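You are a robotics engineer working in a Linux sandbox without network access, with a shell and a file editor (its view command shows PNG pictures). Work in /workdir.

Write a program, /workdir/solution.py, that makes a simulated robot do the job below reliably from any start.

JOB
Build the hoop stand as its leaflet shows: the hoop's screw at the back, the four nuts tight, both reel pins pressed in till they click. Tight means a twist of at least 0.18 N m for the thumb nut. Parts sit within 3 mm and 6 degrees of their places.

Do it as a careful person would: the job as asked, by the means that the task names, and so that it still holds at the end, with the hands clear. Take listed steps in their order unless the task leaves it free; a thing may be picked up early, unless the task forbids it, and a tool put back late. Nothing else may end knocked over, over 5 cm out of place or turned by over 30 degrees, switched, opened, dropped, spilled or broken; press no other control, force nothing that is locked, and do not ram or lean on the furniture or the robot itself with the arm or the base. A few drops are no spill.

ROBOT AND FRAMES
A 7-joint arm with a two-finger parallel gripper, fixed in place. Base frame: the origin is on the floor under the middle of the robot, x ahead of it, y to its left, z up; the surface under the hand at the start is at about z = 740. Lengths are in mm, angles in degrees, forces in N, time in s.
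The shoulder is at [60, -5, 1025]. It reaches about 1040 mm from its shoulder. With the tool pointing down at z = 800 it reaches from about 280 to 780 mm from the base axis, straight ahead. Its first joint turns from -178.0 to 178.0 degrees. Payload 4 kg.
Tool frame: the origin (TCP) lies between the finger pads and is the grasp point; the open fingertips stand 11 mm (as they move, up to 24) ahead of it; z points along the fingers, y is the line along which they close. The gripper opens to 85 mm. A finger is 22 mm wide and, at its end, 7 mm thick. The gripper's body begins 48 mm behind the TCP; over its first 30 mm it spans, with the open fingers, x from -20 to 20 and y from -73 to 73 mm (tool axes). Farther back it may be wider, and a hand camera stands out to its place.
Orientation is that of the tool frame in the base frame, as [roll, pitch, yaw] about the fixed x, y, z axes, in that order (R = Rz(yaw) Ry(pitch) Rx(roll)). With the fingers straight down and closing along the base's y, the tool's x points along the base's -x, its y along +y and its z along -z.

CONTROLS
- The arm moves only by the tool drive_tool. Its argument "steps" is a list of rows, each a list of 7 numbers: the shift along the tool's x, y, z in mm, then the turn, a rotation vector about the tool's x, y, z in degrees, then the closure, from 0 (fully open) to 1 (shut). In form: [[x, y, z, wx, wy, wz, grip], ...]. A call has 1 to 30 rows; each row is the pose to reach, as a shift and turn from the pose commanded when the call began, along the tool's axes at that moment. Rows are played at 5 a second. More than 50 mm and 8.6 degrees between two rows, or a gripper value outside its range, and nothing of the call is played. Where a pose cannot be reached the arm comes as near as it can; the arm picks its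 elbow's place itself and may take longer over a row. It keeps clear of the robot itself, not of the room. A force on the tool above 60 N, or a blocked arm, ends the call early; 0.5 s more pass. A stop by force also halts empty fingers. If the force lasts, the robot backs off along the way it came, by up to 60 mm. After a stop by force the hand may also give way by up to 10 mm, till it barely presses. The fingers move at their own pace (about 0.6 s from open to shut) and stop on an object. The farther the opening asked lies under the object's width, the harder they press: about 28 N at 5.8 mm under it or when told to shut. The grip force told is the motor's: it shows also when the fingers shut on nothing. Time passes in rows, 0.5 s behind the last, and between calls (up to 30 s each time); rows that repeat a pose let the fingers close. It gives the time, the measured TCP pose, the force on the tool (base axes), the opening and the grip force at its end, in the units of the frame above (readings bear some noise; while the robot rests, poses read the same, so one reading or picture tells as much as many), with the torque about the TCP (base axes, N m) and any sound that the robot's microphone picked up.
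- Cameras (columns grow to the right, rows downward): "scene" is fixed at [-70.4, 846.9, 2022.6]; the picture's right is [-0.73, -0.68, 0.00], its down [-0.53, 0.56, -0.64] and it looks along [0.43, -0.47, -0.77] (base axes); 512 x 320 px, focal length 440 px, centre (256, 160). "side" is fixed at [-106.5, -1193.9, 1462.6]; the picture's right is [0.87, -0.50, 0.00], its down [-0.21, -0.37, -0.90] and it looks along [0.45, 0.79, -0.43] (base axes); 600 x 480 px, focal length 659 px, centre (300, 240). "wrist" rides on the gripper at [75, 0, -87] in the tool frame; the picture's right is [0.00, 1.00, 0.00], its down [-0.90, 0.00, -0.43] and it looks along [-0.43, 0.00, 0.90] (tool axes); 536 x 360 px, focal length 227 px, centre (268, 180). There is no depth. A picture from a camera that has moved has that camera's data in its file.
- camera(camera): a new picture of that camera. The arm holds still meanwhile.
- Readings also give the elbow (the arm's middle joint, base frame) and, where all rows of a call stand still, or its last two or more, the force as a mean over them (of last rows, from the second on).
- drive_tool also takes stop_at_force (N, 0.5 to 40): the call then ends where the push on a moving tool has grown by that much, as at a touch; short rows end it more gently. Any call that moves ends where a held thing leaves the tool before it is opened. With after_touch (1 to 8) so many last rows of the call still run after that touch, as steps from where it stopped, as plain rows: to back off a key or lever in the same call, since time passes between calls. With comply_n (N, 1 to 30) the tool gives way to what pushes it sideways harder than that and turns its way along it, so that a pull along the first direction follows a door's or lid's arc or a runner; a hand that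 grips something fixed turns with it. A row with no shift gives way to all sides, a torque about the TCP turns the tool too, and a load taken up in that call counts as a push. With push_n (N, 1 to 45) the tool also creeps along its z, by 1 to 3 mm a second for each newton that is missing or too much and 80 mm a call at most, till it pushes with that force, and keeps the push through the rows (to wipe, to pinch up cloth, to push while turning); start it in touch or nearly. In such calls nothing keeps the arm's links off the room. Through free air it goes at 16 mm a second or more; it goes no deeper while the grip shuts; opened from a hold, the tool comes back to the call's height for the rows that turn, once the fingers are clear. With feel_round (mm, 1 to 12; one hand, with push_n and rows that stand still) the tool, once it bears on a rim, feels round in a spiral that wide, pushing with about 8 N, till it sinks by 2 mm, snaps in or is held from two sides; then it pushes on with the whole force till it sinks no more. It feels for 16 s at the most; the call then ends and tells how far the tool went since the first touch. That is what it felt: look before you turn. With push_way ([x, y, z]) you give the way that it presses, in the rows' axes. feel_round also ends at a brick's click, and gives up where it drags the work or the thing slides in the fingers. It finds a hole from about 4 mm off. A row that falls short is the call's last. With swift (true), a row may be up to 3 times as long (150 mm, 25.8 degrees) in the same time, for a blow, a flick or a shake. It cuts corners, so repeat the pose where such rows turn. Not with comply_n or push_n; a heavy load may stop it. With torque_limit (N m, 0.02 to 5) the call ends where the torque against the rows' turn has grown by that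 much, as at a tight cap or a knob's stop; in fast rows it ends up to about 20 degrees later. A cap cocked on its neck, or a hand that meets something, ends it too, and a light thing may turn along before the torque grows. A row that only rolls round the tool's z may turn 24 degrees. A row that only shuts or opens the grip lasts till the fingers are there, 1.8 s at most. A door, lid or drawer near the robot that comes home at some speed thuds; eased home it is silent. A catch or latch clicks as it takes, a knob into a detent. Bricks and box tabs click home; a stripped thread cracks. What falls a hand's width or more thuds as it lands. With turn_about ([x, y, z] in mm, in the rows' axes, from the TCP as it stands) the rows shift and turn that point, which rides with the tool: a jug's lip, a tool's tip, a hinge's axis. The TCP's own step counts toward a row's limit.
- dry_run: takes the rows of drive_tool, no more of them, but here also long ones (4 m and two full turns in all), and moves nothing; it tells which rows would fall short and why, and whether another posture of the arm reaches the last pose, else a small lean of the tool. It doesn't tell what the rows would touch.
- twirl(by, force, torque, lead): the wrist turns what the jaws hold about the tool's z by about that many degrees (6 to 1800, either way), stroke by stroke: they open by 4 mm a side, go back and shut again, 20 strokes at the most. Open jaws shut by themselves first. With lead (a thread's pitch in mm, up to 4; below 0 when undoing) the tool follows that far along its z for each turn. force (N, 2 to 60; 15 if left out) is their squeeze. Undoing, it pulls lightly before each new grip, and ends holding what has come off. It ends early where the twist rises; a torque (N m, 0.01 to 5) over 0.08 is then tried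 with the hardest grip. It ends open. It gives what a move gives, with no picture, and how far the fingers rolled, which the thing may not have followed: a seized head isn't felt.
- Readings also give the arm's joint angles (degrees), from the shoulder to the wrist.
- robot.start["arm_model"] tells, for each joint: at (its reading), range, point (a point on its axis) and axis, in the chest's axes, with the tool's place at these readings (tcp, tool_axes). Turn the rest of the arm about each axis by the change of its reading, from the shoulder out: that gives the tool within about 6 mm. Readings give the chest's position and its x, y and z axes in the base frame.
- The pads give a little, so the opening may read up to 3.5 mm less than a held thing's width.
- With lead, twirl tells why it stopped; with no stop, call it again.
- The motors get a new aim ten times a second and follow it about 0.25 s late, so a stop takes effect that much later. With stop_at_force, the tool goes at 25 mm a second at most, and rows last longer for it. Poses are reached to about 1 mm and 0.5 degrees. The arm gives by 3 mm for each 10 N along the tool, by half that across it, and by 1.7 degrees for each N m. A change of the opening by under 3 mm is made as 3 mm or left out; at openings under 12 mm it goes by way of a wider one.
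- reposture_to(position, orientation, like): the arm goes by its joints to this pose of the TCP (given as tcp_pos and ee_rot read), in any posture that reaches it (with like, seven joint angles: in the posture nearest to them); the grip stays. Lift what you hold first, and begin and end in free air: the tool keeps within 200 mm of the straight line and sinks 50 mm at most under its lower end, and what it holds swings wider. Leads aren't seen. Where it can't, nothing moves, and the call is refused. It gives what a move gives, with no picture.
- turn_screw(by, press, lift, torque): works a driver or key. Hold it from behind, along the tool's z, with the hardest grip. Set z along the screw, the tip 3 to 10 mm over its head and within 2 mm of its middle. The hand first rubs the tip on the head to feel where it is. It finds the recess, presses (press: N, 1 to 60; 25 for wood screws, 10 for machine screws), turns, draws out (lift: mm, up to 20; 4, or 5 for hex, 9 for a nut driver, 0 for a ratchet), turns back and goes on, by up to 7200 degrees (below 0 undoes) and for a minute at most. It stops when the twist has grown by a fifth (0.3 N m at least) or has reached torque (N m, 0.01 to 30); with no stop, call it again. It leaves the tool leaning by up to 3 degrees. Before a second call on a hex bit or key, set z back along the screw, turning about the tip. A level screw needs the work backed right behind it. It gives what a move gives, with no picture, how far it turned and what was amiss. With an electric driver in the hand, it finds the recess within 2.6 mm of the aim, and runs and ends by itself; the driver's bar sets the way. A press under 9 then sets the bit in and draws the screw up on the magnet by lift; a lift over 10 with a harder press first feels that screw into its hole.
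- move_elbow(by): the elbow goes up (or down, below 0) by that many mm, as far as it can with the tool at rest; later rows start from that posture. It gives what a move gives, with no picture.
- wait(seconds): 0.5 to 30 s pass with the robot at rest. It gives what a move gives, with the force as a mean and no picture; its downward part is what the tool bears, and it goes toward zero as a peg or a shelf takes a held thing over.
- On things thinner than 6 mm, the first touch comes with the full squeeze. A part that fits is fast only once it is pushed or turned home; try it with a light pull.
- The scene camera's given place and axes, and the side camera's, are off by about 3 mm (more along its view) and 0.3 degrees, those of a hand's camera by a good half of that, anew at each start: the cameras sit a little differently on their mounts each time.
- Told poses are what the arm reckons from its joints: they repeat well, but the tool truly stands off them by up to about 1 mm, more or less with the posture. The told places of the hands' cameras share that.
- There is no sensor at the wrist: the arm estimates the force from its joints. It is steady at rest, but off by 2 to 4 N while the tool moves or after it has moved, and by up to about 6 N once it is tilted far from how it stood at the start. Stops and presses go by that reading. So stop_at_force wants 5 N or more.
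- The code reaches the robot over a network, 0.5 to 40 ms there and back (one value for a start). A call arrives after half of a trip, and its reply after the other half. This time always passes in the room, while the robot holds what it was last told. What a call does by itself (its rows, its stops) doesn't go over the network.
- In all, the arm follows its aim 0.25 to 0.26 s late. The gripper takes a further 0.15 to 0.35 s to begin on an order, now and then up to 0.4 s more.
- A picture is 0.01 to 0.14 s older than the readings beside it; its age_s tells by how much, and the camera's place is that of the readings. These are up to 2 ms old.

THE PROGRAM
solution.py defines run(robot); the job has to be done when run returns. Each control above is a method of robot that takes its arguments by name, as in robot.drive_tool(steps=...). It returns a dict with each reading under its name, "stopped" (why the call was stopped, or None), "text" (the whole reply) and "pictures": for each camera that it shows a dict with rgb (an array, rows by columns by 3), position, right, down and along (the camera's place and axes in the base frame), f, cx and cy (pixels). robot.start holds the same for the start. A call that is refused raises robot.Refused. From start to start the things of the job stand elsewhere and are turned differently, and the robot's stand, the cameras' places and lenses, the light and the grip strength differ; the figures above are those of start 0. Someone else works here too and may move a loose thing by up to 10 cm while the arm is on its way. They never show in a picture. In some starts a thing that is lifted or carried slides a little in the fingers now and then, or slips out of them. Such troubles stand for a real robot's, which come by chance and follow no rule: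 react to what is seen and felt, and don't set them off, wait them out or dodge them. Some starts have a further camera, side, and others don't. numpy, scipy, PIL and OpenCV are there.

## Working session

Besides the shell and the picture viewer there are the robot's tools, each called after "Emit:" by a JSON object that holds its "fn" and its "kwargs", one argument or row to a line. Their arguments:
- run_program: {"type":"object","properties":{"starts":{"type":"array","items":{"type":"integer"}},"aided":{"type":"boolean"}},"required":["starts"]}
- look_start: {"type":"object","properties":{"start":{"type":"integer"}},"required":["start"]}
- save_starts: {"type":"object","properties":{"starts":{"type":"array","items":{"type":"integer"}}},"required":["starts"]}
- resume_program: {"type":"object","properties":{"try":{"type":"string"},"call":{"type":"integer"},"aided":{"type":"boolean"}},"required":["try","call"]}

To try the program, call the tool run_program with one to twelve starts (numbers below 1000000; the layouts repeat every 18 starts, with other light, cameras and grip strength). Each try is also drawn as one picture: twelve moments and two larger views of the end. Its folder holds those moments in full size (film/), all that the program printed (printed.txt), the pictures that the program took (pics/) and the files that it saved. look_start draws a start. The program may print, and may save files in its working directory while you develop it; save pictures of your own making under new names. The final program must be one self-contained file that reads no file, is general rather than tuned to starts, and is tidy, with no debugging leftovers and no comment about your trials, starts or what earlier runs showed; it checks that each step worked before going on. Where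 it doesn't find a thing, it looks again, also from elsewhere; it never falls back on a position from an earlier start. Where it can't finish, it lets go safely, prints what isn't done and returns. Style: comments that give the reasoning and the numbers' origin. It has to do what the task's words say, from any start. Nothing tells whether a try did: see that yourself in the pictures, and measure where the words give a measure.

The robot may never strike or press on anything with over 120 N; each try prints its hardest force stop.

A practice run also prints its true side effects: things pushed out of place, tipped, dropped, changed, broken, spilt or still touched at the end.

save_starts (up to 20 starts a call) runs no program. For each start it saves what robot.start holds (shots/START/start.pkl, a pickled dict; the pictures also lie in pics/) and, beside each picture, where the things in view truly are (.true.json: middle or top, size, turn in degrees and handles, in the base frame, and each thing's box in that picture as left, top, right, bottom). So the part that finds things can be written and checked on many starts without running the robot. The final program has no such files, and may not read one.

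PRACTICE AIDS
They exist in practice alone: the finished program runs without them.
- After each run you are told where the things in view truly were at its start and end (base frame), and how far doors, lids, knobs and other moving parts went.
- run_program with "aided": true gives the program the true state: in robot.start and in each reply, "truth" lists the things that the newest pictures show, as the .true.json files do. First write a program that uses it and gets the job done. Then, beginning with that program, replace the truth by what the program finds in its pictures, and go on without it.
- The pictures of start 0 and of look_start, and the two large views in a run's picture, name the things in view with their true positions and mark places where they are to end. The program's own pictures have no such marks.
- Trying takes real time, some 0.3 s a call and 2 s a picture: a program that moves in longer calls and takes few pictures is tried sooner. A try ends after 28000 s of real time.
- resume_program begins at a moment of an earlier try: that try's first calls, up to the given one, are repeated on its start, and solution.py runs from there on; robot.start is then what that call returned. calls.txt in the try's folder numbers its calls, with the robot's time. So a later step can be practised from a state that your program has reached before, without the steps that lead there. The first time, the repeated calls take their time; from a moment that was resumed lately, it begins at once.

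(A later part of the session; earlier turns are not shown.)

```bash
cd /workdir; cat src/a_geom.py src/a_zdev.py src/b_parts.py
```

```text
"""Builds the hoop stand in the order of its leaflet.

The hand camera surveys the table and keeps a model of every thing on it. Each part is gripped
where that model leaves room, measured again in the fingers over its place, and lowered by feel.
Lengths are in mm, angles in degrees, forces in N.
"""
import contextlib
import functools
import itertools

import cv2
import numpy as np
from scipy.ndimage import map_coordinates
from scipy.spatial.transform import Rotation

TABLE = 740.0
UP = np.array([0.0, 0.0, 1.0])


class Trouble(Exception):
    """A step went wrong; it is worth a fresh look and another try."""


class Impasse(Exception):
    """The job cannot go on."""


# ---------------------------------------------------------------- geometry

def rot(vector):
    """Rotation matrix of a rotation vector."""
    return cv2.Rodrigues(np.radians(np.asarray(vector, float)))[0]


def rotvec(matrix):
    return Rotation.from_matrix(matrix).as_rotvec(degrees=True)


def wrap(angle, period=360.0):
    return (angle + period / 2) % period - period / 2


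def heading(angle):
    angle = np.radians(angle)
    return np.stack([np.cos(angle), np.sin(angle), 0 * angle], -1)


def bearing(vector):
    return float(np.degrees(np.arctan2(vector[1], vector[0])))


def apart(a, b):
    """Distance between two places as seen from above."""
    return float(np.hypot(a[0] - b[0], a[1] - b[1]))


class Pose:
    """A rigid frame: origin p, and axes in the columns of R."""

    def __init__(self, p, R=None):
        self.p = np.array(p, float)
        self.R = np.eye(3) if R is None else np.array(R, float)

    @staticmethod
    def flat(x, y, z, yaw=0.0):
        return Pose([x, y, z], rot([0, 0, yaw]))

    def __call__(self, points):
        return np.asarray(points, float) @ self.R.T + self.p

    def __matmul__(self, other):
        return Pose(self(other.p), self.R @ other.R)

    def inverse(self):
        return Pose(-self.R.T @ self.p, self.R.T)

    def shifted(self, by):
        return Pose(self.p + by, self.R)

    def stepped(self, step):
        """This frame after a shift and a turn (six numbers) along its own axes."""
        return self @ Pose(step[:3], rot(step[3:]))

    def step_to(self, other):
        between = self.inverse() @ other
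        return np.r_[between.p, rotvec(between.R)]

    def gap(self, other):
        """Distance and angle to another frame."""
        step = self.step_to(other)
        return np.linalg.norm(step[:3]), np.linalg.norm(step[3:])

    @property
    def yaw(self):
        return bearing(self.R[:, 0])

    @property
    def lean(self):
        """Angle between the frame's z and the vertical."""
        return float(np.degrees(np.arccos(np.clip(self.R[2, 2], -1, 1))))

    @property
    def lying(self):
        return 45 < self.lean < 135
import sys, pickle, time  #DEV
LOG = [sys.stdout]  #DEV
CLOCK = [0.0]  #DEV
def fmt(x):  #DEV
    if isinstance(x, Pose): return '<%.1f %.1f %.1f y%.1f l%.1f>' % (*x.p, x.yaw, x.lean)  #DEV
    if isinstance(x, np.ndarray): return '[' + ' '.join('%.2f' % v for v in x.ravel()) + ']'  #DEV
    if isinstance(x, (float, np.floating)): return '%.2f' % x  #DEV
    return str(x)  #DEV
def note(*x):  #DEV
    if LOG[0]: print('%.0f' % CLOCK[0], *map(fmt, x), file=LOG[0], flush=True)  #DEV
MERITS = []  #DEV
PICTURES, CALLS, SNAPS, SKIP = [0], [0], {}, set()  #DEV
def trace(control, arguments, reply):  #DEV
    CLOCK[0] = reply['time']; CALLS[0] += 1  #DEV
    options = {k: v for k, v in arguments.items() if k != 'steps'}  #DEV
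    if control != 'wait': note('      .', CALLS[0], control[:5], len(arguments.get('steps', '')), options or '', reply['tcp_pos'], reply['ee_rot'], 'F', reply['wrist_force'], 'w', reply['grip_width'], 'j3,7', reply['joint angles'][2], reply['joint angles'][6], (reply['stopped'] or '')[:70], reply.get('heard') or '', reply.get('fingers rolled', ''))  #DEV
def snapshot(job):  #DEV
    SNAPS[PICTURES[0]] = dict(tcp=(job.arm.pose.p, job.arm.pose.R), w=job.arm.width, mount=job.world.mount, mat=job.world.mat, held=job.held and job.held.kind.name, hold=job.held and (job.grip.hold.p, job.grip.hold.R),  #DEV
        things=[(t.kind.name, t.pose.p, t.pose.R, t.lost, t.place is not None) for t in job.world.things])  #DEV
    if LOG[0] not in (None, sys.stdout): pickle.dump(SNAPS, open('snaps.pkl', 'wb'))  #DEV


# ---------------------------------------------------------------- shapes of the parts

class Solid:
    """An upright prism in a part's frame: round, perhaps with a bore, or oblong with these half sides."""

    def __init__(self, colour, low, high, radius=0.0, bore=0.0, half=None, at=(0, 0)):
        self.colour, self.low, self.high, self.radius, self.bore = colour, low, high, radius, bore
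        self.half, self.at = half, np.r_[at, 0.0]
        if half is None:
            self.outward = heading(np.linspace(0, 360, max(24, int(1.6 * radius)), endpoint=False))
            self.rim = self.corners = self.at + radius * self.outward
            self.inner = self.at + bore * self.outward
            if bore:
                self.rim, self.outward = np.vstack([self.rim, self.inner]), np.vstack([self.outward, -self.outward])
        else:
            sides = [(angle, along) for angle in (0, 90, 180, 270)
                     for length in [half[angle % 180 == 0]] for along in np.linspace(-length, length, int(length / 2) + 4)[1:-1]]
            angles, along = np.array(sides).T
            self.outward = heading(angles)
            self.rim = self.at + self.outward * np.r_[half, 0] + heading(angles + 90) * along[:, None]
            self.corners = self.at + np.array([[1, 1, 0], [-1, 1, 0], [-1, -1, 0], [1, -1, 0]]) * np.r_[half, 0]

    def distance(self, points):
        """From each point to the surface; below zero inside."""
        x, y, z = np.moveaxis(points - self.at, -1, 0)
        gaps = [np.maximum(self.low - z, z - self.high)]
        if self.half is not None:
            gaps += [np.abs(x) - self.half[0], np.abs(y) - self.half[1]]
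        else:
            r = np.hypot(x, y)
            gaps.append(np.maximum(r - self.radius, self.bore - r) if self.bore else r - self.radius)
        return np.linalg.norm(np.maximum(gaps, 0), axis=0) + np.minimum(np.max(gaps, 0), 0)

    def ends(self, plan):
        return np.array([plan + self.low * UP, plan + self.high * UP])

    def outline(self, eye):
        """Rows of (point, way out of the material, way along the edge) on the outline seen from eye.

        An edge belongs to the outline where just one of its two faces is turned to the eye.
        """
        facing = ((eye - self.rim) * self.outward).sum(1) > 0
        rows = []
        for z, side in ((self.high, 1), (self.low, -1)):
            rim = np.stack([self.rim + z * UP, self.outward + side * UP, np.cross(UP, self.outward)], 1)
            rows += list(rim[facing != (side * (eye[2] - z) > 0)])
        if self.half is None and apart(eye, self.at) > self.radius:
            spread = np.degrees(np.arccos(self.radius / apart(eye, self.at)))
            for way in heading(bearing(eye - self.at) + np.array([spread, -spread])):
                rows += [[self.at + self.radius * way + z * UP, way, UP] for z in np.arange(self.low + 2, self.high - 1, 2.5)]
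        return np.reshape(rows, (-1, 3, 3))


class Kind:
    """A kind of thing: its solids, the mouths (x, y, z, radius) of its holes, and how it is handled.

    period: the turn about its z after which it looks the same, 0 if it is round. mark: a colour
    that tells it from others. grip: width and height of the place to pinch, and the height under
    which the fingertips may not go. wall: for a ring, the radius of that place and its bearings.
    tilt: how far the hand may lean when it puts the part in. lying: its pose on its side.
    reversible: either end may be its foot.
    """

    def __init__(self, name, solids, holes=(), count=1, period=0, mark=None, grip=None, wall=None,
                 tilt=0, lying=None, reversible=False):
        self.name, self.solids, self.count, self.period, self.mark = name, solids, count, period, mark
        self.grip, self.wall, self.tilt, self.lying, self.reversible = grip, wall, tilt, lying, reversible
        self.holes = [Solid(None, z, z, radius, at=(x, y)) for x, y, z, radius in holes]
        self.colours = sorted({solid.colour for solid in solids if solid.colour})
        self.colour = "+".join(self.colours)
        self.height = max(solid.high for solid in solids if solid.colour)
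        self.middle = UP * self.height / 2
        self.inverted = Pose(self.height * UP, rot([180, 0, 0]))
        self.points = np.vstack([end for solid in solids for end in solid.ends(solid.corners)])
        self.size = np.linalg.norm(self.points - self.middle, axis=1).max()

    def distance(self, points, colours=None):
        return np.min([solid.distance(points) for solid in self.solids if colours is None or solid.colour in colours], 0)

    def ground(self, pose):
        """Height of its lowest point in this pose."""
        return pose(self.points)[:, 2].min()

    def raised(self, pose):
        """Whether it rests on something as high as the base, and so is not seen against the mat."""
        return self.ground(pose) > TABLE + 15


def on_side(height, radius, slope=0.0):
    """A round part lying along x with its foot ahead, the axis sloping down from the foot."""
    R = rot([0, -90 - slope, 0])
    return Pose(UP * radius - R[:, 2] * height, R)


def ring(name, colour, bore, hole, wall, rim=()):
    solids = [Solid(colour, 0, 9, 74, bore), *rim] + [Solid(colour, 0, 9, 14, at=lug) for lug in LUGS]
    return Kind(name, solids, [(*lug, 9, hole) for lug in LUGS], period=90, grip=(74 - bore, 4, 2), tilt=3,
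                wall=(wall, [side + off for side in (0, 90, 180, 270) for off in (0, -14, 14)]))


def reel(colour):
    solids = [Solid("wood", 0, 4, 16), Solid(colour, 4, 38, 15.5), Solid("wood", 38, 42, 16)]
    return Kind(colour + " reel", solids, [(0, 0, 42, 3.8), (0, 0, 0, 3.8)], mark=colour, grip=(32, 30, 8), tilt=21,
                lying=on_side(21, 16), reversible=True)


# The kit's sizes, measured in close pictures. In the base's frame x runs toward the reels and y
# to the back; its board stands on feet. The rods are 6 thick; they are given as 10 so that no
# point of the hand misses them.
LUGS = [(60, 60), (-60, -60), (-60, 60), (60, -60)]
MIDDLE = np.array([-40, 0])
RODS = MIDDLE + LUGS
BACK_HOLE, MIDDLE_HOLE, RECESS = (100, 62), (100, 8), (100, -56)

# The leaflet is known by its foot, at y = 0; it leans back by 29 degrees, here as six steps.
LEAFLET = Kind("leaflet", [Solid("other", 0, 2, half=(210, 30), at=(0, 30))]
               + [Solid(None, 0, 45 * k + 45, half=(210, 120 - 12.5 * k), at=(0, 120 + 12.5 * k)) for k in range(6)],
               period=360)
BASE = Kind("base", [Solid("wood", 2, 22, half=(135, 95))] + [Solid(None, 22, 123, 5, at=rod) for rod in RODS],
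            [(*BACK_HOLE, 22, 3.1), (*MIDDLE_HOLE, 22, 3.1), (*RECESS, 22, 22.7)], period=180)
BLOCK = Kind("pin block", [Solid("wood", 0, 20, half=(50, 25))], [(-25, 0, 20, 3.6), (25, 0, 20, 3.6)], period=180,
             grip=(50, 10, 6))
SEAT = ring("seat ring", "cream", 55.5, 3.55, 64.75, [Solid("cream", 0, 13, 74, 68.4)])
CLAMP = ring("clamp ring", "teal", 58.5, 3.65, 66.25)
HOOP = Kind("hoop", [Solid("wood", 0, 16, 66, 62), Solid("wood", 2, 16, 62, 58), Solid("cream", 1, 2, 58),
                     Solid("brass", 6.5, 14.5, half=(3, 6), at=(-7, 72)), Solid("brass", 6.5, 14.5, half=(3, 6), at=(7, 72)),
                     Solid("brass", 8.5, 12.5, half=(4.2, 3.4), at=(16, 73))], period=360, mark="brass",
            grip=(8, 10, 6), wall=(62, range(135, 406, 15)), tilt=11)
HOOP_SCREW = np.vstack([solid.at + 0.7 * (solid.rim - solid.at) + 12 * UP for solid in HOOP.solids if solid.colour == "brass"])
PILLAR = Kind("pillar", [Solid("wood", 0, 55, 11.7)], [(0, 0, 55, 3.45), (0, 0, 0, 3.45)], count=4,
              grip=(24, 44, 8), tilt=11, lying=on_side(27.5, 12), reversible=True)
NUT = Kind("thumb nut", [Solid("brass", 0, 4.6, 7), Solid("brass", 4.6, 14, 12.1)], [(0, 0, 14, 3.1), (0, 0, 0, 3.1)],
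           count=4, grip=(25, 9, 3), tilt=3, lying=on_side(7, 12.1))
PIN = Kind("reel pin", [Solid("cream", 0, 10, 3), Solid("cream", 10, 20, 9), Solid("cream", 20, 70, 3)], count=2,
           grip=(6, 48, 22), tilt=50, lying=on_side(20, 9, 7))
GREEN, PURPLE = reel("green"), reel("purple")
CUSHION = Kind("pincushion", [Solid("wood", 0, 22, 22)]
               + [Solid("red", 22, 22 + z, 21 * np.sqrt(1 - (z / 18) ** 2)) for z in (3, 7, 11, 14, 16.5)],
               mark="red", grip=(44, 20, 13), tilt=21, lying=on_side(11, 22))

# Large things are looked for first, so that their pixels cannot be taken for small ones.
KINDS = [BASE, LEAFLET, HOOP, SEAT, CLAMP, BLOCK, CUSHION, GREEN, PURPLE, PILLAR, NUT, PIN]
```

```bash
cd /workdir; cat src/c_view.py
```

```text
# ---------------------------------------------------------------- pictures

# Colours as (log R/G, log B/G) less those of the green mat, which takes out the light's cast
# and the exposure: middle and spread of each, measured on the parts.
COLOURS = {
    "mat": ((0.0, 0.0), (0.06, 0.06)),
    "cream": ((0.2, 0.02), (0.05, 0.07)),
    "wood": ((0.41, -0.25), (0.11, 0.11)),
    "teal": ((-0.5, 0.09), (0.2, 0.08)),
    "green": ((-0.24, -0.28), (0.12, 0.11)),
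    "purple": ((0.66, 0.58), (0.25, 0.22)),
    "red": ((0.85, 0.01), (0.22, 0.09)),
    "brass": ((0.39, -0.85), (0.16, 0.2)),
}

# The left finger's outline in the hand camera's picture at four openings, from the knuckle over
# the tip (eighth point) and down the pad's near edge; then the palm's.
FINGER_OUTLINES = {
    0: [32, 360, 186, 255, 202, 252, 232, 255, 238, 243, 247, 208, 257, 199, 267, 199, 267, 240, 265, 285, 260, 360],
    25: [20, 360, 150, 255, 166, 252, 195, 255, 206, 243, 222, 208, 233, 199, 244, 199, 234, 240, 233, 285, 233, 360],
    51: [5, 360, 112, 263, 128, 259, 158, 261, 175, 247, 196, 212, 208, 202, 220, 202, 200, 246, 200, 295, 207, 360],
    85: [-60, 360, 40, 286, 60, 283, 92, 283, 120, 267, 156, 223, 169, 212, 183, 212, 147, 266, 150, 308, 168, 360],
}
PALM_OUTLINE = [(165, 360), (205, 326), (268, 326), (268, 360)]


def hand_mask(shape, opening, holding):
    """1 where the hand camera sees past the hand, with 4 px to spare for the camera's seat."""
    finger = np.array([np.interp(opening, list(FINGER_OUTLINES), column)
                       for column in zip(*FINGER_OUTLINES.values())]).reshape(-1, 2)
    pad = np.vstack([finger[7:], finger[:6:-1] + [(20, 0), (20, 40), (18, 44), (9, 34)]])
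    mask = np.ones(shape, np.uint8)
    for outline in [finger, PALM_OUTLINE] + ([] if holding else [pad]):
        cv2.fillPoly(mask, [np.int32(outline)], 0)
    return cv2.erode(mask & mask[:, ::-1], np.ones((9, 9), np.uint8)).astype(np.float32)


def mat_tone(views):
    """Tone of the mat: the commonest pale green in these pictures."""
    tones = np.vstack([view.tone[view.clear > 0][::5] for view in views])
    green = -tones[:, 0] - tones[:, 1]
    tones = tones[(green > 0.14) & (green < 0.5) & (tones[:, 2] > 4.2)]
    if len(tones) < 500:
        raise Impasse("the green mat is not in sight")
    counts, reds, blues = np.histogram2d(tones[:, 0], tones[:, 1], 100, [[-0.6, 0.4]] * 2)
    red, blue = np.unravel_index(cv2.GaussianBlur(counts, (0, 0), 1.5).argmax(), counts.shape)
    return np.median(tones[np.abs(tones[:, :2] - [reds[red], blues[blue]]).max(1) < 0.06], 0)


class View:
    """A picture with its camera's place and a map of each colour; `opening` is for the hand camera."""

    def __init__(self, picture, opening=None, holding=False):
        axes = np.array([picture[key] for key in ("right", "down", "along")], float).T
        self.camera = self.told = Pose(picture["position"], Rotation.from_matrix(axes).as_matrix())
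        self.f = picture["f"]
        self.centre = np.array([picture["cx"], picture["cy"]]) - 0.5
        self.rgb = picture["rgb"].astype(np.float32)
        self.shape = self.rgb.shape[:2]
        self.clear = np.ones(self.shape, np.float32) if opening is None else hand_mask(self.shape, opening, holding)
        # log R/G, log B/G and log brightness; the 6 keeps black from blowing up.
        level = np.log(cv2.GaussianBlur(self.rgb, (0, 0), 0.7) + 6)
        self.tone = np.dstack([level[..., 0] - level[..., 1], level[..., 2] - level[..., 1], level.mean(2)])
        self.maps = {}

    def sort_colours(self, mat):
        tone = self.tone - mat
        misfit = np.array([(((tone[..., :2] - np.float32(middle)) / np.float32(spread)) ** 2).sum(2)
                           for middle, spread in COLOURS.values()])
        best = np.where(misfit.min(0) < 9, misfit.argmin(0), -1)
        self.maps = {name: (best == i).astype(np.float32) for i, name in enumerate(COLOURS)}
        self.maps["cream"] *= tone[..., 2] > -0.6
        self.maps["other"] = 1 - self.maps["mat"]

    def colour(self, name):
        """1 where this colour is the likeliest, 0 elsewhere. Names may be joined by '+'."""
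        if name not in self.maps:
            self.maps[name] = np.max([self.maps[key] for key in name.split("+")], 0)
        return self.maps[name]

    def paler(self, region):
        """1 where the picture is over 12 % brighter than most of the region's pixels round about."""
        level = self.tone[..., 2]
        filled = np.where(region > 0, level, np.median(level[region > 0]))
        return np.float32(level > cv2.medianBlur(np.uint8(40 * filled + 0.5), 81) / 40 + 0.12)

    def project(self, points, camera=None):
        camera = camera or self.camera
        local = (np.asarray(points, float) - camera.p) @ camera.R
        return np.clip(self.centre + self.f * local[..., :2] / np.maximum(local[..., 2:], 1.0), -9999, 9999)

    def plane(self, corner, step, z):
        """Homography from the cells of a level grid at height z to pixels."""
        lens = np.array([[self.f, 0, self.centre[0]], [0, self.f, self.centre[1]], [0, 0, 1]])
        return lens @ self.camera.R.T @ np.column_stack([[step, 0, 0], [0, step, 0], np.r_[corner, z] - self.camera.p])

    def silhouette(self, kind, pose, colour=None):
        """1 on the pixels that the thing covers, or its solids of one colour do."""
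        mask = np.zeros(self.shape, np.uint8)
        for solid in kind.solids:
            if colour in (None, solid.colour):
                outlines = [cv2.convexHull(np.float32(self.project(pose(solid.ends(solid.corners))).reshape(-1, 2)))]
                if solid.bore:
                    mouths = np.float32(self.project(pose(solid.ends(solid.inner))))
                    through = cv2.intersectConvexConvex(*map(cv2.convexHull, mouths))[1]
                    if through is not None and np.abs(through).max() < 1e4:
                        outlines.append(through)
                cv2.fillPoly(mask, [np.int32(outline * 16) for outline in outlines], 1, shift=4)
        return mask

    def sight(self, kind, pose):
        """The share of the thing's outline that is in the picture and not behind the hand."""
        return float(sample(self.clear, self.project(pose(kind.points))[None]).mean())


def sample(image, pixels, method=cv2.INTER_LINEAR):
    """Values of an image at a two-dimensional array of pixels; 0 outside it."""
    pixels = pixels.astype(np.float32)
    return cv2.remap(image, pixels[..., 0], pixels[..., 1], method)


# ---------------------------------------------------------------- fitting outlines

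def find_edges(view, camera, kind, pose, window, lenient):
    """Looks for each point of a thing's outline and holes within `window` px of where it should be.

    Returns the points that are in sight, their normals in the picture, the pixels at which the
    edge was found, and whether it was. An outline has the solid's colour on its inner side only
    (if lenient, a strong edge may have it on both); a hole is darker than the face round it.
    """
    eye = pose.inverse()(camera.p)
    groups = [(colour, np.vstack([solid.outline(eye) for solid in kind.solids if solid.colour == colour]))
              for colour in kind.colours]
    groups += [(None, np.stack([hole.rim + hole.high * UP, -hole.outward, np.cross(UP, hole.outward)], 1))
               for hole in kind.holes if (eye[2] - hole.high) * (1 if hole.high else -1) > 0.4 * apart(eye, hole.at)]
    # Profiles across the edge run in quarter pixels; `gap` samples (1.75 px) is clear of the blur.
    gap = 7
    offsets = np.arange(-int(4 * window) - gap, int(4 * window) + gap + 1) / 4
    results = []
    for colour, rows in groups:
        points, outward, along = rows.swapaxes(0, 1)
        pixels = view.project(pose(points), camera)
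        tangent = view.project(pose(points + 0.1 * along), camera) - pixels
        normal = tangent[:, ::-1] * [1, -1] / (np.linalg.norm(tangent, axis=1)[:, None] + 1e-9)
        normal *= np.sign(((view.project(pose(points + 0.1 * outward), camera) - pixels) * normal).sum(1))[:, None]
        grid = pixels[:, None] + offsets[None, :, None] * normal[:, None]
        seen = sample(view.clear, grid).min(1) > 0.99
        profile = cv2.GaussianBlur(sample(view.rgb, grid, cv2.INTER_CUBIC), (0, 1), 2.0, sigmaY=1e-3)
        slope = np.gradient(profile, axis=1)[:, gap:-gap] * 4
        if colour is None:
            strength, gate = np.maximum(-slope.sum(2) / np.sqrt(3), 0), 1.0
        else:
            change = profile[:, 2 * gap:] - profile[:, :-2 * gap]
            strength = np.maximum((slope * change).sum(2) / (np.linalg.norm(change, axis=2) + 1e-6), 0)
            own = sample(view.colour(colour), grid)
            gate = own[:, :-2 * gap] * (1 - (0.6 if lenient else 1.0) * own[:, 2 * gap:])
            seen &= sample(view.silhouette(kind, pose, colour), (view.project(pose(points)) + 1.7 * normal)[None])[0] == 0
        peak = np.zeros(strength.shape, bool)
        peak[:, 1:-1] = (strength[:, 1:-1] >= strength[:, :-2]) & (strength[:, 1:-1] > strength[:, 2:])
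        merit = strength * gate * peak * np.exp(-0.5 * (offsets[gap:-gap] / window) ** 2)
        best, index = np.clip(merit.argmax(1), 1, merit.shape[1] - 2), np.arange(len(points))
        left, middle, right = (strength[index, best + k] for k in (-1, 0, 1))
        offset = offsets[gap + best] + np.clip((right - left) / (4 * middle - 2 * left - 2 * right + 1e-6), -1, 1) / 4
        found = merit[index, best] > 2.0
        results.append((points[seen], normal[seen], (pixels + offset[:, None] * normal)[seen], found[seen]))
    return [np.concatenate(column) for column in zip(*results)]


def turn_to_screw(views, pose):
    """The hoop's pose, turned to where the brass of its screw shows; as it was if that is hidden or agrees.

    This is good to 2 degrees. Edges are finer, but may take one of the screw's two lugs for the other.
    """
    turns = np.arange(-30, 30.1, 0.5)
    points = pose([Pose.flat(0, 0, 0, turn)(HOOP_SCREW) for turn in turns])
    brass = np.mean([sample(view.colour("brass") * view.clear, view.project(points)).mean(1) for view in views], 0)
    brass = cv2.GaussianBlur(brass[None], (0, 0), 3)[0]
    turn = turns[brass.argmax()]
    return pose @ Pose.flat(0, 0, 0, turn) if brass.max() > 0.3 and abs(turn) > 2.5 else pose


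def turn_over_if_inverted(view, pose):
    """The pose of a nut that stands on one of its ends, by a close picture from above.

    Along a spoke its flat top varies by under 10 % in brightness, the cone round its neck by 30 %.
    """
    upright = Pose(pose(NUT.middle) - NUT.middle)
    spokes = [radius * heading(np.arange(0, 360, 10)) + NUT.height * UP for radius in (5.5, 7, 8.5, 10)]
    brightness = sample(view.tone, view.project(upright(spokes)))[..., 2]
    return upright @ NUT.inverted if np.median(np.ptp(brightness, axis=0)) > 0.18 else upright


class Fit:
    """A thing's pose, the share and the count of its edge points in sight that agree with it."""

    def __init__(self, pose, share=0.0, count=0, mount=None):
        self.pose, self.share, self.count, self.mount = pose, share, count, mount


def fit_edges(views, kind, pose, leeway, windows=(4, 2.5, 1.5, 1.5), frame=None, lenient=False, calibrate=False):
    """Moves a thing until its edges lie on those in the pictures.

    leeway: how far the pose may be off along and about the axes of `frame`, by default level axes
    at the thing's middle. With calibrate, the camera's seat on the hand is fitted as well; its
    leeway is what the task gives for it.
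    """
    if not views:
        return Fit(pose)
    if kind is HOOP:
        pose = turn_to_screw(views, pose)
    frame = frame or Pose(pose(kind.middle))
    inside = frame.inverse() @ pose
    leeway = np.r_[leeway, np.array([1.8, 1.8, 3.0, 0.2, 0.2, 0.2]) * calibrate]
    free = np.flatnonzero(leeway)
    state = np.zeros(12)

    def placed(state):
        return (frame.stepped(state[:6]) @ inside,
                [view.told.stepped(state[6:]) if calibrate else view.camera for view in views])

    def misses(state):
        now, cameras = placed(state)
        return np.concatenate([((view.project(now(points), camera) - pixels) * normal).sum(1)
                               for view, camera, (points, normal, pixels, _) in zip(views, cameras, marks)])

    for window in windows:
        now, cameras = placed(state)
        marks = [find_edges(view, camera, kind, now, window, lenient) for view, camera in zip(views, cameras)]
        found = np.concatenate([mark[3] for mark in marks])
        if found.sum() < 8:
            return Fit(pose)
        for softness in (window, window / 2, window / 4):
            miss = misses(state)
            slopes = np.array([(misses(state + 0.01 * np.eye(12)[i]) - miss) / 0.01 for i in free]).T
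            # Neighbouring points share their errors, so each counts as if it were 0.7 px off.
            weight = found / (1 + (miss / softness) ** 2) ** 2 / 0.7 ** 2
            normal = slopes.T @ (weight[:, None] * slopes) + np.diag(leeway[free] ** -2.0)
            state[free] -= np.linalg.solve(normal, slopes.T @ (weight * miss) + state[free] / leeway[free] ** 2)
    good = found & (np.abs(misses(state)) < 0.8)
    return Fit(placed(state)[0], float(good.mean()), int(good.sum()), state[6:])
```

```bash
cd /workdir; cat src/d_world.py
```

```text
# ---------------------------------------------------------------- the things on the table

STEP = 2.5  # cell of the plans of the table; about a pixel of a survey picture
HALF_TURN = Pose.flat(0, 0, 0, 180)


class Thing:
    """One thing on the table. A lost one keeps its last pose, so that the hand still avoids it.

    place: its pose in the base's frame once it is built in. failures: tool poses in which a grip on it failed.
    """

    def __init__(self, kind, pose):
        self.kind, self.pose, self.lost, self.place, self.failures = kind, pose, False, None, []

    @property
    def middle(self):
        return self.pose(self.kind.middle)


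class Chart:
    """Pictures laid over each other on level planes: they agree only where a surface really is."""

    def __init__(self, views, corner, size):
        self.views, self.corner, self.size = views, np.array(corner, float), size
        x, y = np.meshgrid(corner[0] + STEP * np.arange(size[0]), corner[1] + STEP * np.arange(size[1]))
        self.weights = [np.float32(300 ** 2 / ((x - eye[0]) ** 2 + (y - eye[1]) ** 2 + (TABLE - eye[2]) ** 2))
                        for eye in (view.camera.p for view in views)]
        self.unexplained = [view.clear.copy() for view in views]

    def explain(self, thing):
        """Sets aside the pixels that a known thing accounts for."""
        for view, unexplained in zip(self.views, self.unexplained):
            if thing.kind is LEAFLET:
                covered = view.silhouette(LEAFLET, thing.pose)
            else:
                covered = view.silhouette(thing.kind, thing.pose) * view.colour(thing.kind.colour)
            explained = cv2.dilate(covered, np.ones((5, 5), np.uint8))
            if thing.kind is BASE and covered.any():  # a wooden part that fell on it is paler than the board
                explained *= 1 - view.paler(covered)
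            unexplained *= 1 - explained

    def layer(self, colour, z):
        """For each cell at height z, the share of the pictures that show this colour there.

        A picture in which a known thing is in the way counts a quarter.
        """
        total = 0
        for view, weight, unexplained in zip(self.views, self.weights, self.unexplained):
            votes = np.dstack([view.colour(colour) * unexplained, 0.75 * unexplained + 0.25 * view.clear])
            total = total + weight[..., None] * cv2.warpPerspective(
                votes, view.plane(self.corner, STEP, z), self.size, flags=cv2.INTER_LINEAR | cv2.WARP_INVERSE_MAP)
        return total[..., 0] / (total[..., 1] + 0.01)

    def candidates(self, kind, rest, allowed):
        """The best few poses like `rest`, shifted and turned on the table, with their scores.

        A pose scores by the thing's colour within its cross-sections and by the lack of it round them.
        """
        lying = rest.lying
        levels = [rest(kind.middle)[2]] if lying or kind.height < 30 else [rest.p[2] + 4, rest.p[2] + kind.height - 4]
        if kind in (PIN, HOOP) and not lying:
            levels = [rest.p[2] + (17 if kind is PIN else 2)]  # the collar, the cloth
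        layers = [self.layer(kind.colour, z) for z in levels]
        marks = self.layer(kind.mark, rest(kind.middle)[2]) if kind.mark else None
        reach = int((kind.size + 12) / STEP)
        cells = np.stack(np.meshgrid(*[STEP * np.arange(-reach, reach + 1)] * 2, [0.0]), -1)[:, :, 0]
        period = (180 if kind.reversible else 360) if lying else kind.period
        yaws = np.arange(0, max(period, 1), 5 if kind.size > 60 else 10)
        if kind is LEAFLET:  # it faces the robot
            yaws = yaws[heading(yaws + 90)[:, :2] @ (self.corner + STEP * np.array(self.size) / 2) > 0]
        best, turns = np.zeros(allowed.shape, np.float32), np.zeros(allowed.shape)
        for yaw in yaws:
            into = (Pose.flat(0, 0, 0, yaw) @ rest).inverse()
            score = 0
            for z, layer in zip(levels, layers):
                depth = kind.distance(into(cells + z * UP), kind.colours)
                inside, outside = depth < 0.5, (depth < 10) & (kind.distance(into(cells + z * UP)) > 2.5)
                kernel = inside / inside.sum() - outside / outside.sum()
                score = score + cv2.filter2D(layer, -1, kernel, borderType=cv2.BORDER_CONSTANT) / len(levels)
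            if kind.mark:
                inside = np.min([kind.distance(into(cells + z * UP), [kind.mark])
                                 for z in rest(kind.middle)[2] + np.array([0, 5])], 0) < 1
                marked = cv2.filter2D(marks, -1, inside / inside.sum(), borderType=cv2.BORDER_CONSTANT)
                score = score * np.minimum(marked / 0.1, 1) + 0.1 * marked
            turns[score > best] = yaw
            best = np.maximum(best, score)
        best *= allowed
        for _ in range(3):
            row, column = np.unravel_index(best.argmax(), best.shape)
            if best[row, column] > 0.2:
                yield best[row, column], Pose.flat(*(self.corner + STEP * np.array([column, row])), 0, turns[row, column]) @ rest
            cv2.circle(best, (int(column), int(row)), int(0.6 * kind.size / STEP), 0, -1)

    def guesses(self, kind):
        """Like candidates, but at any height and lean, for a thing that has fallen onto others.

        Random poses through the cells that show its colour are scored; the best are varied less and less.
        """
        def seen(volume, points, places, turns):
            cells = (points @ turns.swapaxes(1, 2) + places[:, None] - np.r_[self.corner, TABLE]) / [STEP, STEP, 2 * STEP]
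            return map_coordinates(volume, cells.T[::-1], order=1).mean(0)

        def score(places, turns):
            within = np.mean([seen(volumes[colour], inside[colour], places, turns) for colour in kind.colours], 0)
            return (within - 0.7 * seen(whole, outside, places, turns)) * (turns[:, 2, 2] > (0.3 if kind.wall else -2))

        dice = np.random.default_rng(0)
        volumes = {colour: np.array([self.layer(colour, TABLE + 2 * STEP * k) for k in range(32)]) for colour in kind.colours}
        whole = np.sum(list(volumes.values()), 0)
        cells = np.r_[self.corner, TABLE] + np.argwhere(whole > 0.7)[:, ::-1] * [STEP, STEP, 2 * STEP]
        if not len(cells):
            return
        points = dice.uniform(kind.points.min(0) - 8, kind.points.max(0) + 8, (30000, 3))
        inside = {colour: points[kind.distance(points, [colour]) < 0][:80] for colour in kind.colours}
        outside = points[np.abs(kind.distance(points) - 5.5) < 2.5][:120]
        turns = Rotation.random(12000, dice).as_matrix()
        body = dice.choice(np.vstack(list(inside.values())), len(turns))
        places = dice.choice(cells, len(turns)) - np.einsum("nij,nj->ni", turns, body - kind.middle)
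        inside, outside = {colour: points - kind.middle for colour, points in inside.items()}, outside - kind.middle
        best = np.argsort(-score(places, turns))[:40]
        for spread in np.geomspace(12, 1, 14):
            places, turns = np.repeat(places[best], 30, 0), np.repeat(turns[best], 30, 0)
            steps = dice.normal(0, spread, (len(places), 6)) * (np.arange(len(places)) % 30 > 0)[:, None]
            places, turns = places + 0.6 * steps[:, :3], Rotation.from_rotvec(steps[:, 3:] / kind.size).as_matrix() @ turns
            scores = score(places, turns)
            best = scores.reshape(-1, 30).argmax(1) + np.arange(0, len(scores), 30)
        for k in sorted(best, key=lambda k: -scores[k])[:6]:
            if scores[k] > 0.2:
                yield scores[k], Pose(places[k], turns[k]) @ Pose(-kind.middle)


class World:
    """The table and what stands on it, kept up to date from the hand camera's pictures.

    mirages: places at which the jaws were shut on a thing and found nothing.
    """

    def __init__(self, views):
        self.things, self.mirages, self.mount, self.mat = [], [], np.zeros(6), mat_tone(views)
        for view in views:
            self.adopt(view)
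        # The table is the hull of the largest patch of mat within the arm's reach.
        chart = Chart(views, (-700, -1200), (800, 960))
        mat = cv2.morphologyEx(np.uint8(chart.layer("mat", TABLE) > 0.4), cv2.MORPH_OPEN, np.ones((5, 5), np.uint8))
        patches = cv2.findContours(mat, cv2.RETR_EXTERNAL, cv2.CHAIN_APPROX_SIMPLE)[0]
        if not patches:
            raise Impasse("the table is not in sight")
        hull = cv2.convexHull(max(patches, key=cv2.contourArea))
        left, top, *size = cv2.boundingRect(hull)
        self.corner, self.size = chart.corner + STEP * np.array([left - 2, top - 2]), (size[0] + 4, size[1] + 4)
        self.table = cv2.fillPoly(np.zeros(self.size[::-1], np.uint8), [hull - [left - 2, top - 2]], 1)

    @property
    def centre(self):
        return self.corner + STEP * np.mean(np.nonzero(self.table), 1)[::-1]

    def adopt(self, view):
        view.camera = view.told.stepped(self.mount)
        view.sort_colours(self.mat)
        return view

    def all(self, kind):
        return [thing for thing in self.things if thing.kind is kind]

    @property
    def base(self):
        return self.all(BASE)[0]

    def missing(self):
        return [kind for kind in KINDS if sum(not thing.lost for thing in self.all(kind)) < kind.count]

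    def move(self, thing, pose):
        """Gives a thing its new pose; the parts that are built in go along with the base."""
        thing.pose, thing.lost = pose, False
        for part in self.things:
            if thing.kind is BASE and part.place is not None:
                part.pose = pose @ part.place

    def distances(self, points, skip=None):
        """For each solid that comes near, its distance from each of the points."""
        low, high = points.min(0) - 30, points.max(0) + 30
        for thing in self.things:
            if thing is not skip and np.linalg.norm(np.clip(thing.middle, low, high) - thing.middle) < thing.kind.size:
                local = thing.pose.inverse()(points)
                yield from (solid.distance(local) for solid in thing.kind.solids)

    def rests(self, kind):
        """The ways in which a loose thing may rest, each with the cells in which it may."""
        def top_of(thing):
            plan = (thing.pose(thing.kind.solids[0].corners)[:, :2] - self.corner) / STEP
            return cv2.fillPoly(np.zeros_like(self.table), [np.int32(plan)], 1)

        grounds = [(TABLE, self.table)]
        if kind.grip and kind is not BLOCK:
            grounds += [(TABLE + BASE.height, top_of(base)) for base in self.all(BASE)]
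        if kind.lying:  # a small part may have fallen onto the cloth
            grounds += [(hoop.pose.p[2] + 2, top_of(hoop)) for hoop in self.all(HOOP) if hoop.place]
        if kind is PIN:
            yield from ((Pose((TABLE + 10) * UP), top_of(block)) for block in self.all(BLOCK))
        for z, cells in grounds:
            if kind is not PIN:
                yield Pose(z * UP), cells
            if kind.lying:
                yield kind.lying.shifted(z * UP), cells
            if kind is NUT:
                yield kind.inverted.shifted(z * UP), cells

    @staticmethod
    def measure(views, kind, pose, free):
        """Fits a resting thing in the four pictures that show it best; if free, its height and lean too."""
        views = sorted((view for view in views if view.sight(kind, pose) > 0.3),
                       key=lambda view: np.linalg.norm(view.camera.p - pose.p) / view.sight(kind, pose))[:4]
        leeway = [5, 5, 5 * free, 6 * free, 6 * free, 6 * bool(free or kind.period or pose.lying)]
        return fit_edges(views, kind, pose, leeway, (8, 4, 2, 1.5), lenient=free or kind.raised(pose))

    def search(self, views, kinds=KINDS, fallen=None):
        """Looks in these pictures for every missing thing of these kinds; for those of the `fallen` kind in any pose."""
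        chart = Chart(views, self.corner, self.size)
        for view, unexplained in zip(views, chart.unexplained):
            unexplained *= cv2.warpPerspective(self.table, view.plane(self.corner, STEP, TABLE), view.shape[::-1])
        for thing in self.things:
            if not thing.lost:
                chart.explain(thing)
        for kind in kinds:
            while kind in self.missing():
                found = [self.judge(views, kind, score, pose) for rest, cells in self.rests(kind)
                         for score, pose in chart.candidates(kind, rest, cells)]
                if kind is fallen and kind.grip:
                    found += [self.judge(views, kind, score, pose, free=True) for score, pose in chart.guesses(kind)]
                merit, pose = max(found, key=lambda pair: pair[0], default=(0, None))
                note('found', kind.name, [round(float(m), 2) for m, _ in found], pose); MERITS.append((kind.name, [round(float(m), 2) for m, p in found if p is pose or apart(p.p, pose.p) < 15]))  #DEV
                if merit < 0.4:
                    break
                if len(self.all(kind)) < kind.count:
                    self.things.append(Thing(kind, pose))
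                    thing = self.things[-1]
                else:
                    thing = min((old for old in self.all(kind) if old.lost), key=lambda old: apart(old.pose.p, pose.p))
                self.move(thing, pose)
                chart.explain(thing)

    def judge(self, views, kind, score, pose, free=False):
        """Merit and exact pose of a candidate."""
        if kind is LEAFLET:
            return score, pose
        if kind is BASE and self.all(BASE) and self.base.pose.gap(pose)[1] > 90:
            pose = pose @ HALF_TURN
        fit = self.measure(views, kind, pose, free)
        middle = fit.pose(kind.middle)
        if any(other.kind.distance(other.pose.inverse()(middle), other.kind.colours) < 0
               for other in self.things if not other.lost):
            return 0.0, pose
        # Only pins are laid out on their sides; anything else is taken as fallen on clear evidence alone.
        doubt = 0.85 if free else 0.9 if pose.lean > 45 and kind is not PIN else 1.0
        doubt *= 0.75 ** sum(apart(middle, mirage) < 12 for mirage in self.mirages)
        return np.sqrt(score * fit.share) * doubt, fit.pose

    def refit(self, view, thing):
        """Measures a thing again in one close picture; False if its edges aren't there."""
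        kind, pose = thing.kind, thing.pose
        turn, lenient = 6.0 if kind.period or pose.lying else 0.0, thing.place is None and kind.raised(pose)
        fit = fit_edges([view], kind, pose, [1.5, 1.5, 0, 0, 0, turn / 4], (3, 2, 1.5), lenient=lenient)
        wide = fit_edges([view], kind, pose, [5, 5, 0, 0, 0, turn], (10, 5, 2.5, 1.5), lenient=lenient)
        if wide.count > 1.15 * fit.count:  # a wider search must do clearly better
            fit = wide
        note('  refit', kind.name, fit.share, fit.count, fit.pose.p - pose.p, wrap(fit.pose.yaw - pose.yaw))  #DEV
        good = fit.count >= 12 and fit.share > (0.3 if kind is BASE else 0.45)
        if good:
            self.move(thing, fit.pose)
        return good

    def notice_losses(self, view, sure=()):
        """Marks as lost the loose things that have left bare mat behind."""
        for thing in self.things:
            kind = thing.kind
            if not (thing.lost or thing in sure or kind is LEAFLET) and thing.place is None and view.sight(kind, thing.pose) > 0.6:
                covered = np.max([view.silhouette(kind, thing.pose, colour) for colour in kind.colours], 0)
                covered = cv2.erode(covered, np.ones((3, 3), np.uint8)) * view.clear
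                bare = (covered * view.colour("mat")).sum() / max(covered.sum(), 1)
                thing.lost = covered.sum() > 100 and bare > (0.08 if kind is BASE else 0.5)
                if thing.lost: note('lost', kind.name, thing.pose, bare)  #DEV

    def review(self, view, target, held):
        """Brings the near things up to date from one picture. The target is lost unless its edges are found."""
        def near(thing):
            if thing.kind is BASE:
                return apart(thing.middle, view.camera.p) < 250
            return (thing.place is None and thing.kind is not LEAFLET and view.sight(thing.kind, thing.pose) > 0.5
                    and np.linalg.norm(thing.middle - view.camera.p) < 250 + thing.kind.size)

        sure = [thing for thing in self.things if thing is held
                or not thing.lost and (thing is target or near(thing)) and self.refit(view, thing)]
        self.notice_losses(view, sure)
        if target and target not in sure:
            target.lost = True
        elif target and target.kind is NUT and target.place is None and abs(wrap(target.pose.lean, 180)) < 10:
            target.pose = turn_over_if_inverted(view, target.pose)
        kinds = [kind for kind in self.missing() if kind is not LEAFLET]
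        if kinds:
            self.search([view], kinds)

    def calibrate(self, views):
        """Finds the camera's seat on the hand from pictures of the base with the hand turned several ways.

        These close pictures also tell, by the holes, which way round the base stands.
        """
        fit = max((fit_edges(views, BASE, pose, [3, 3, 0.5, 0, 0, 1], (6, 3, 2, 1.5), calibrate=True)
                   for pose in (self.base.pose, self.base.pose @ HALF_TURN)), key=lambda way: way.count)
        note('calibrate', fit.pose, fit.share, fit.mount)  #DEV
        if fit.share > 0.4:
            self.mount = fit.mount
            self.move(self.base, Pose([*fit.pose.p[:2], TABLE], fit.pose.R))
        return fit.share > 0.4
```

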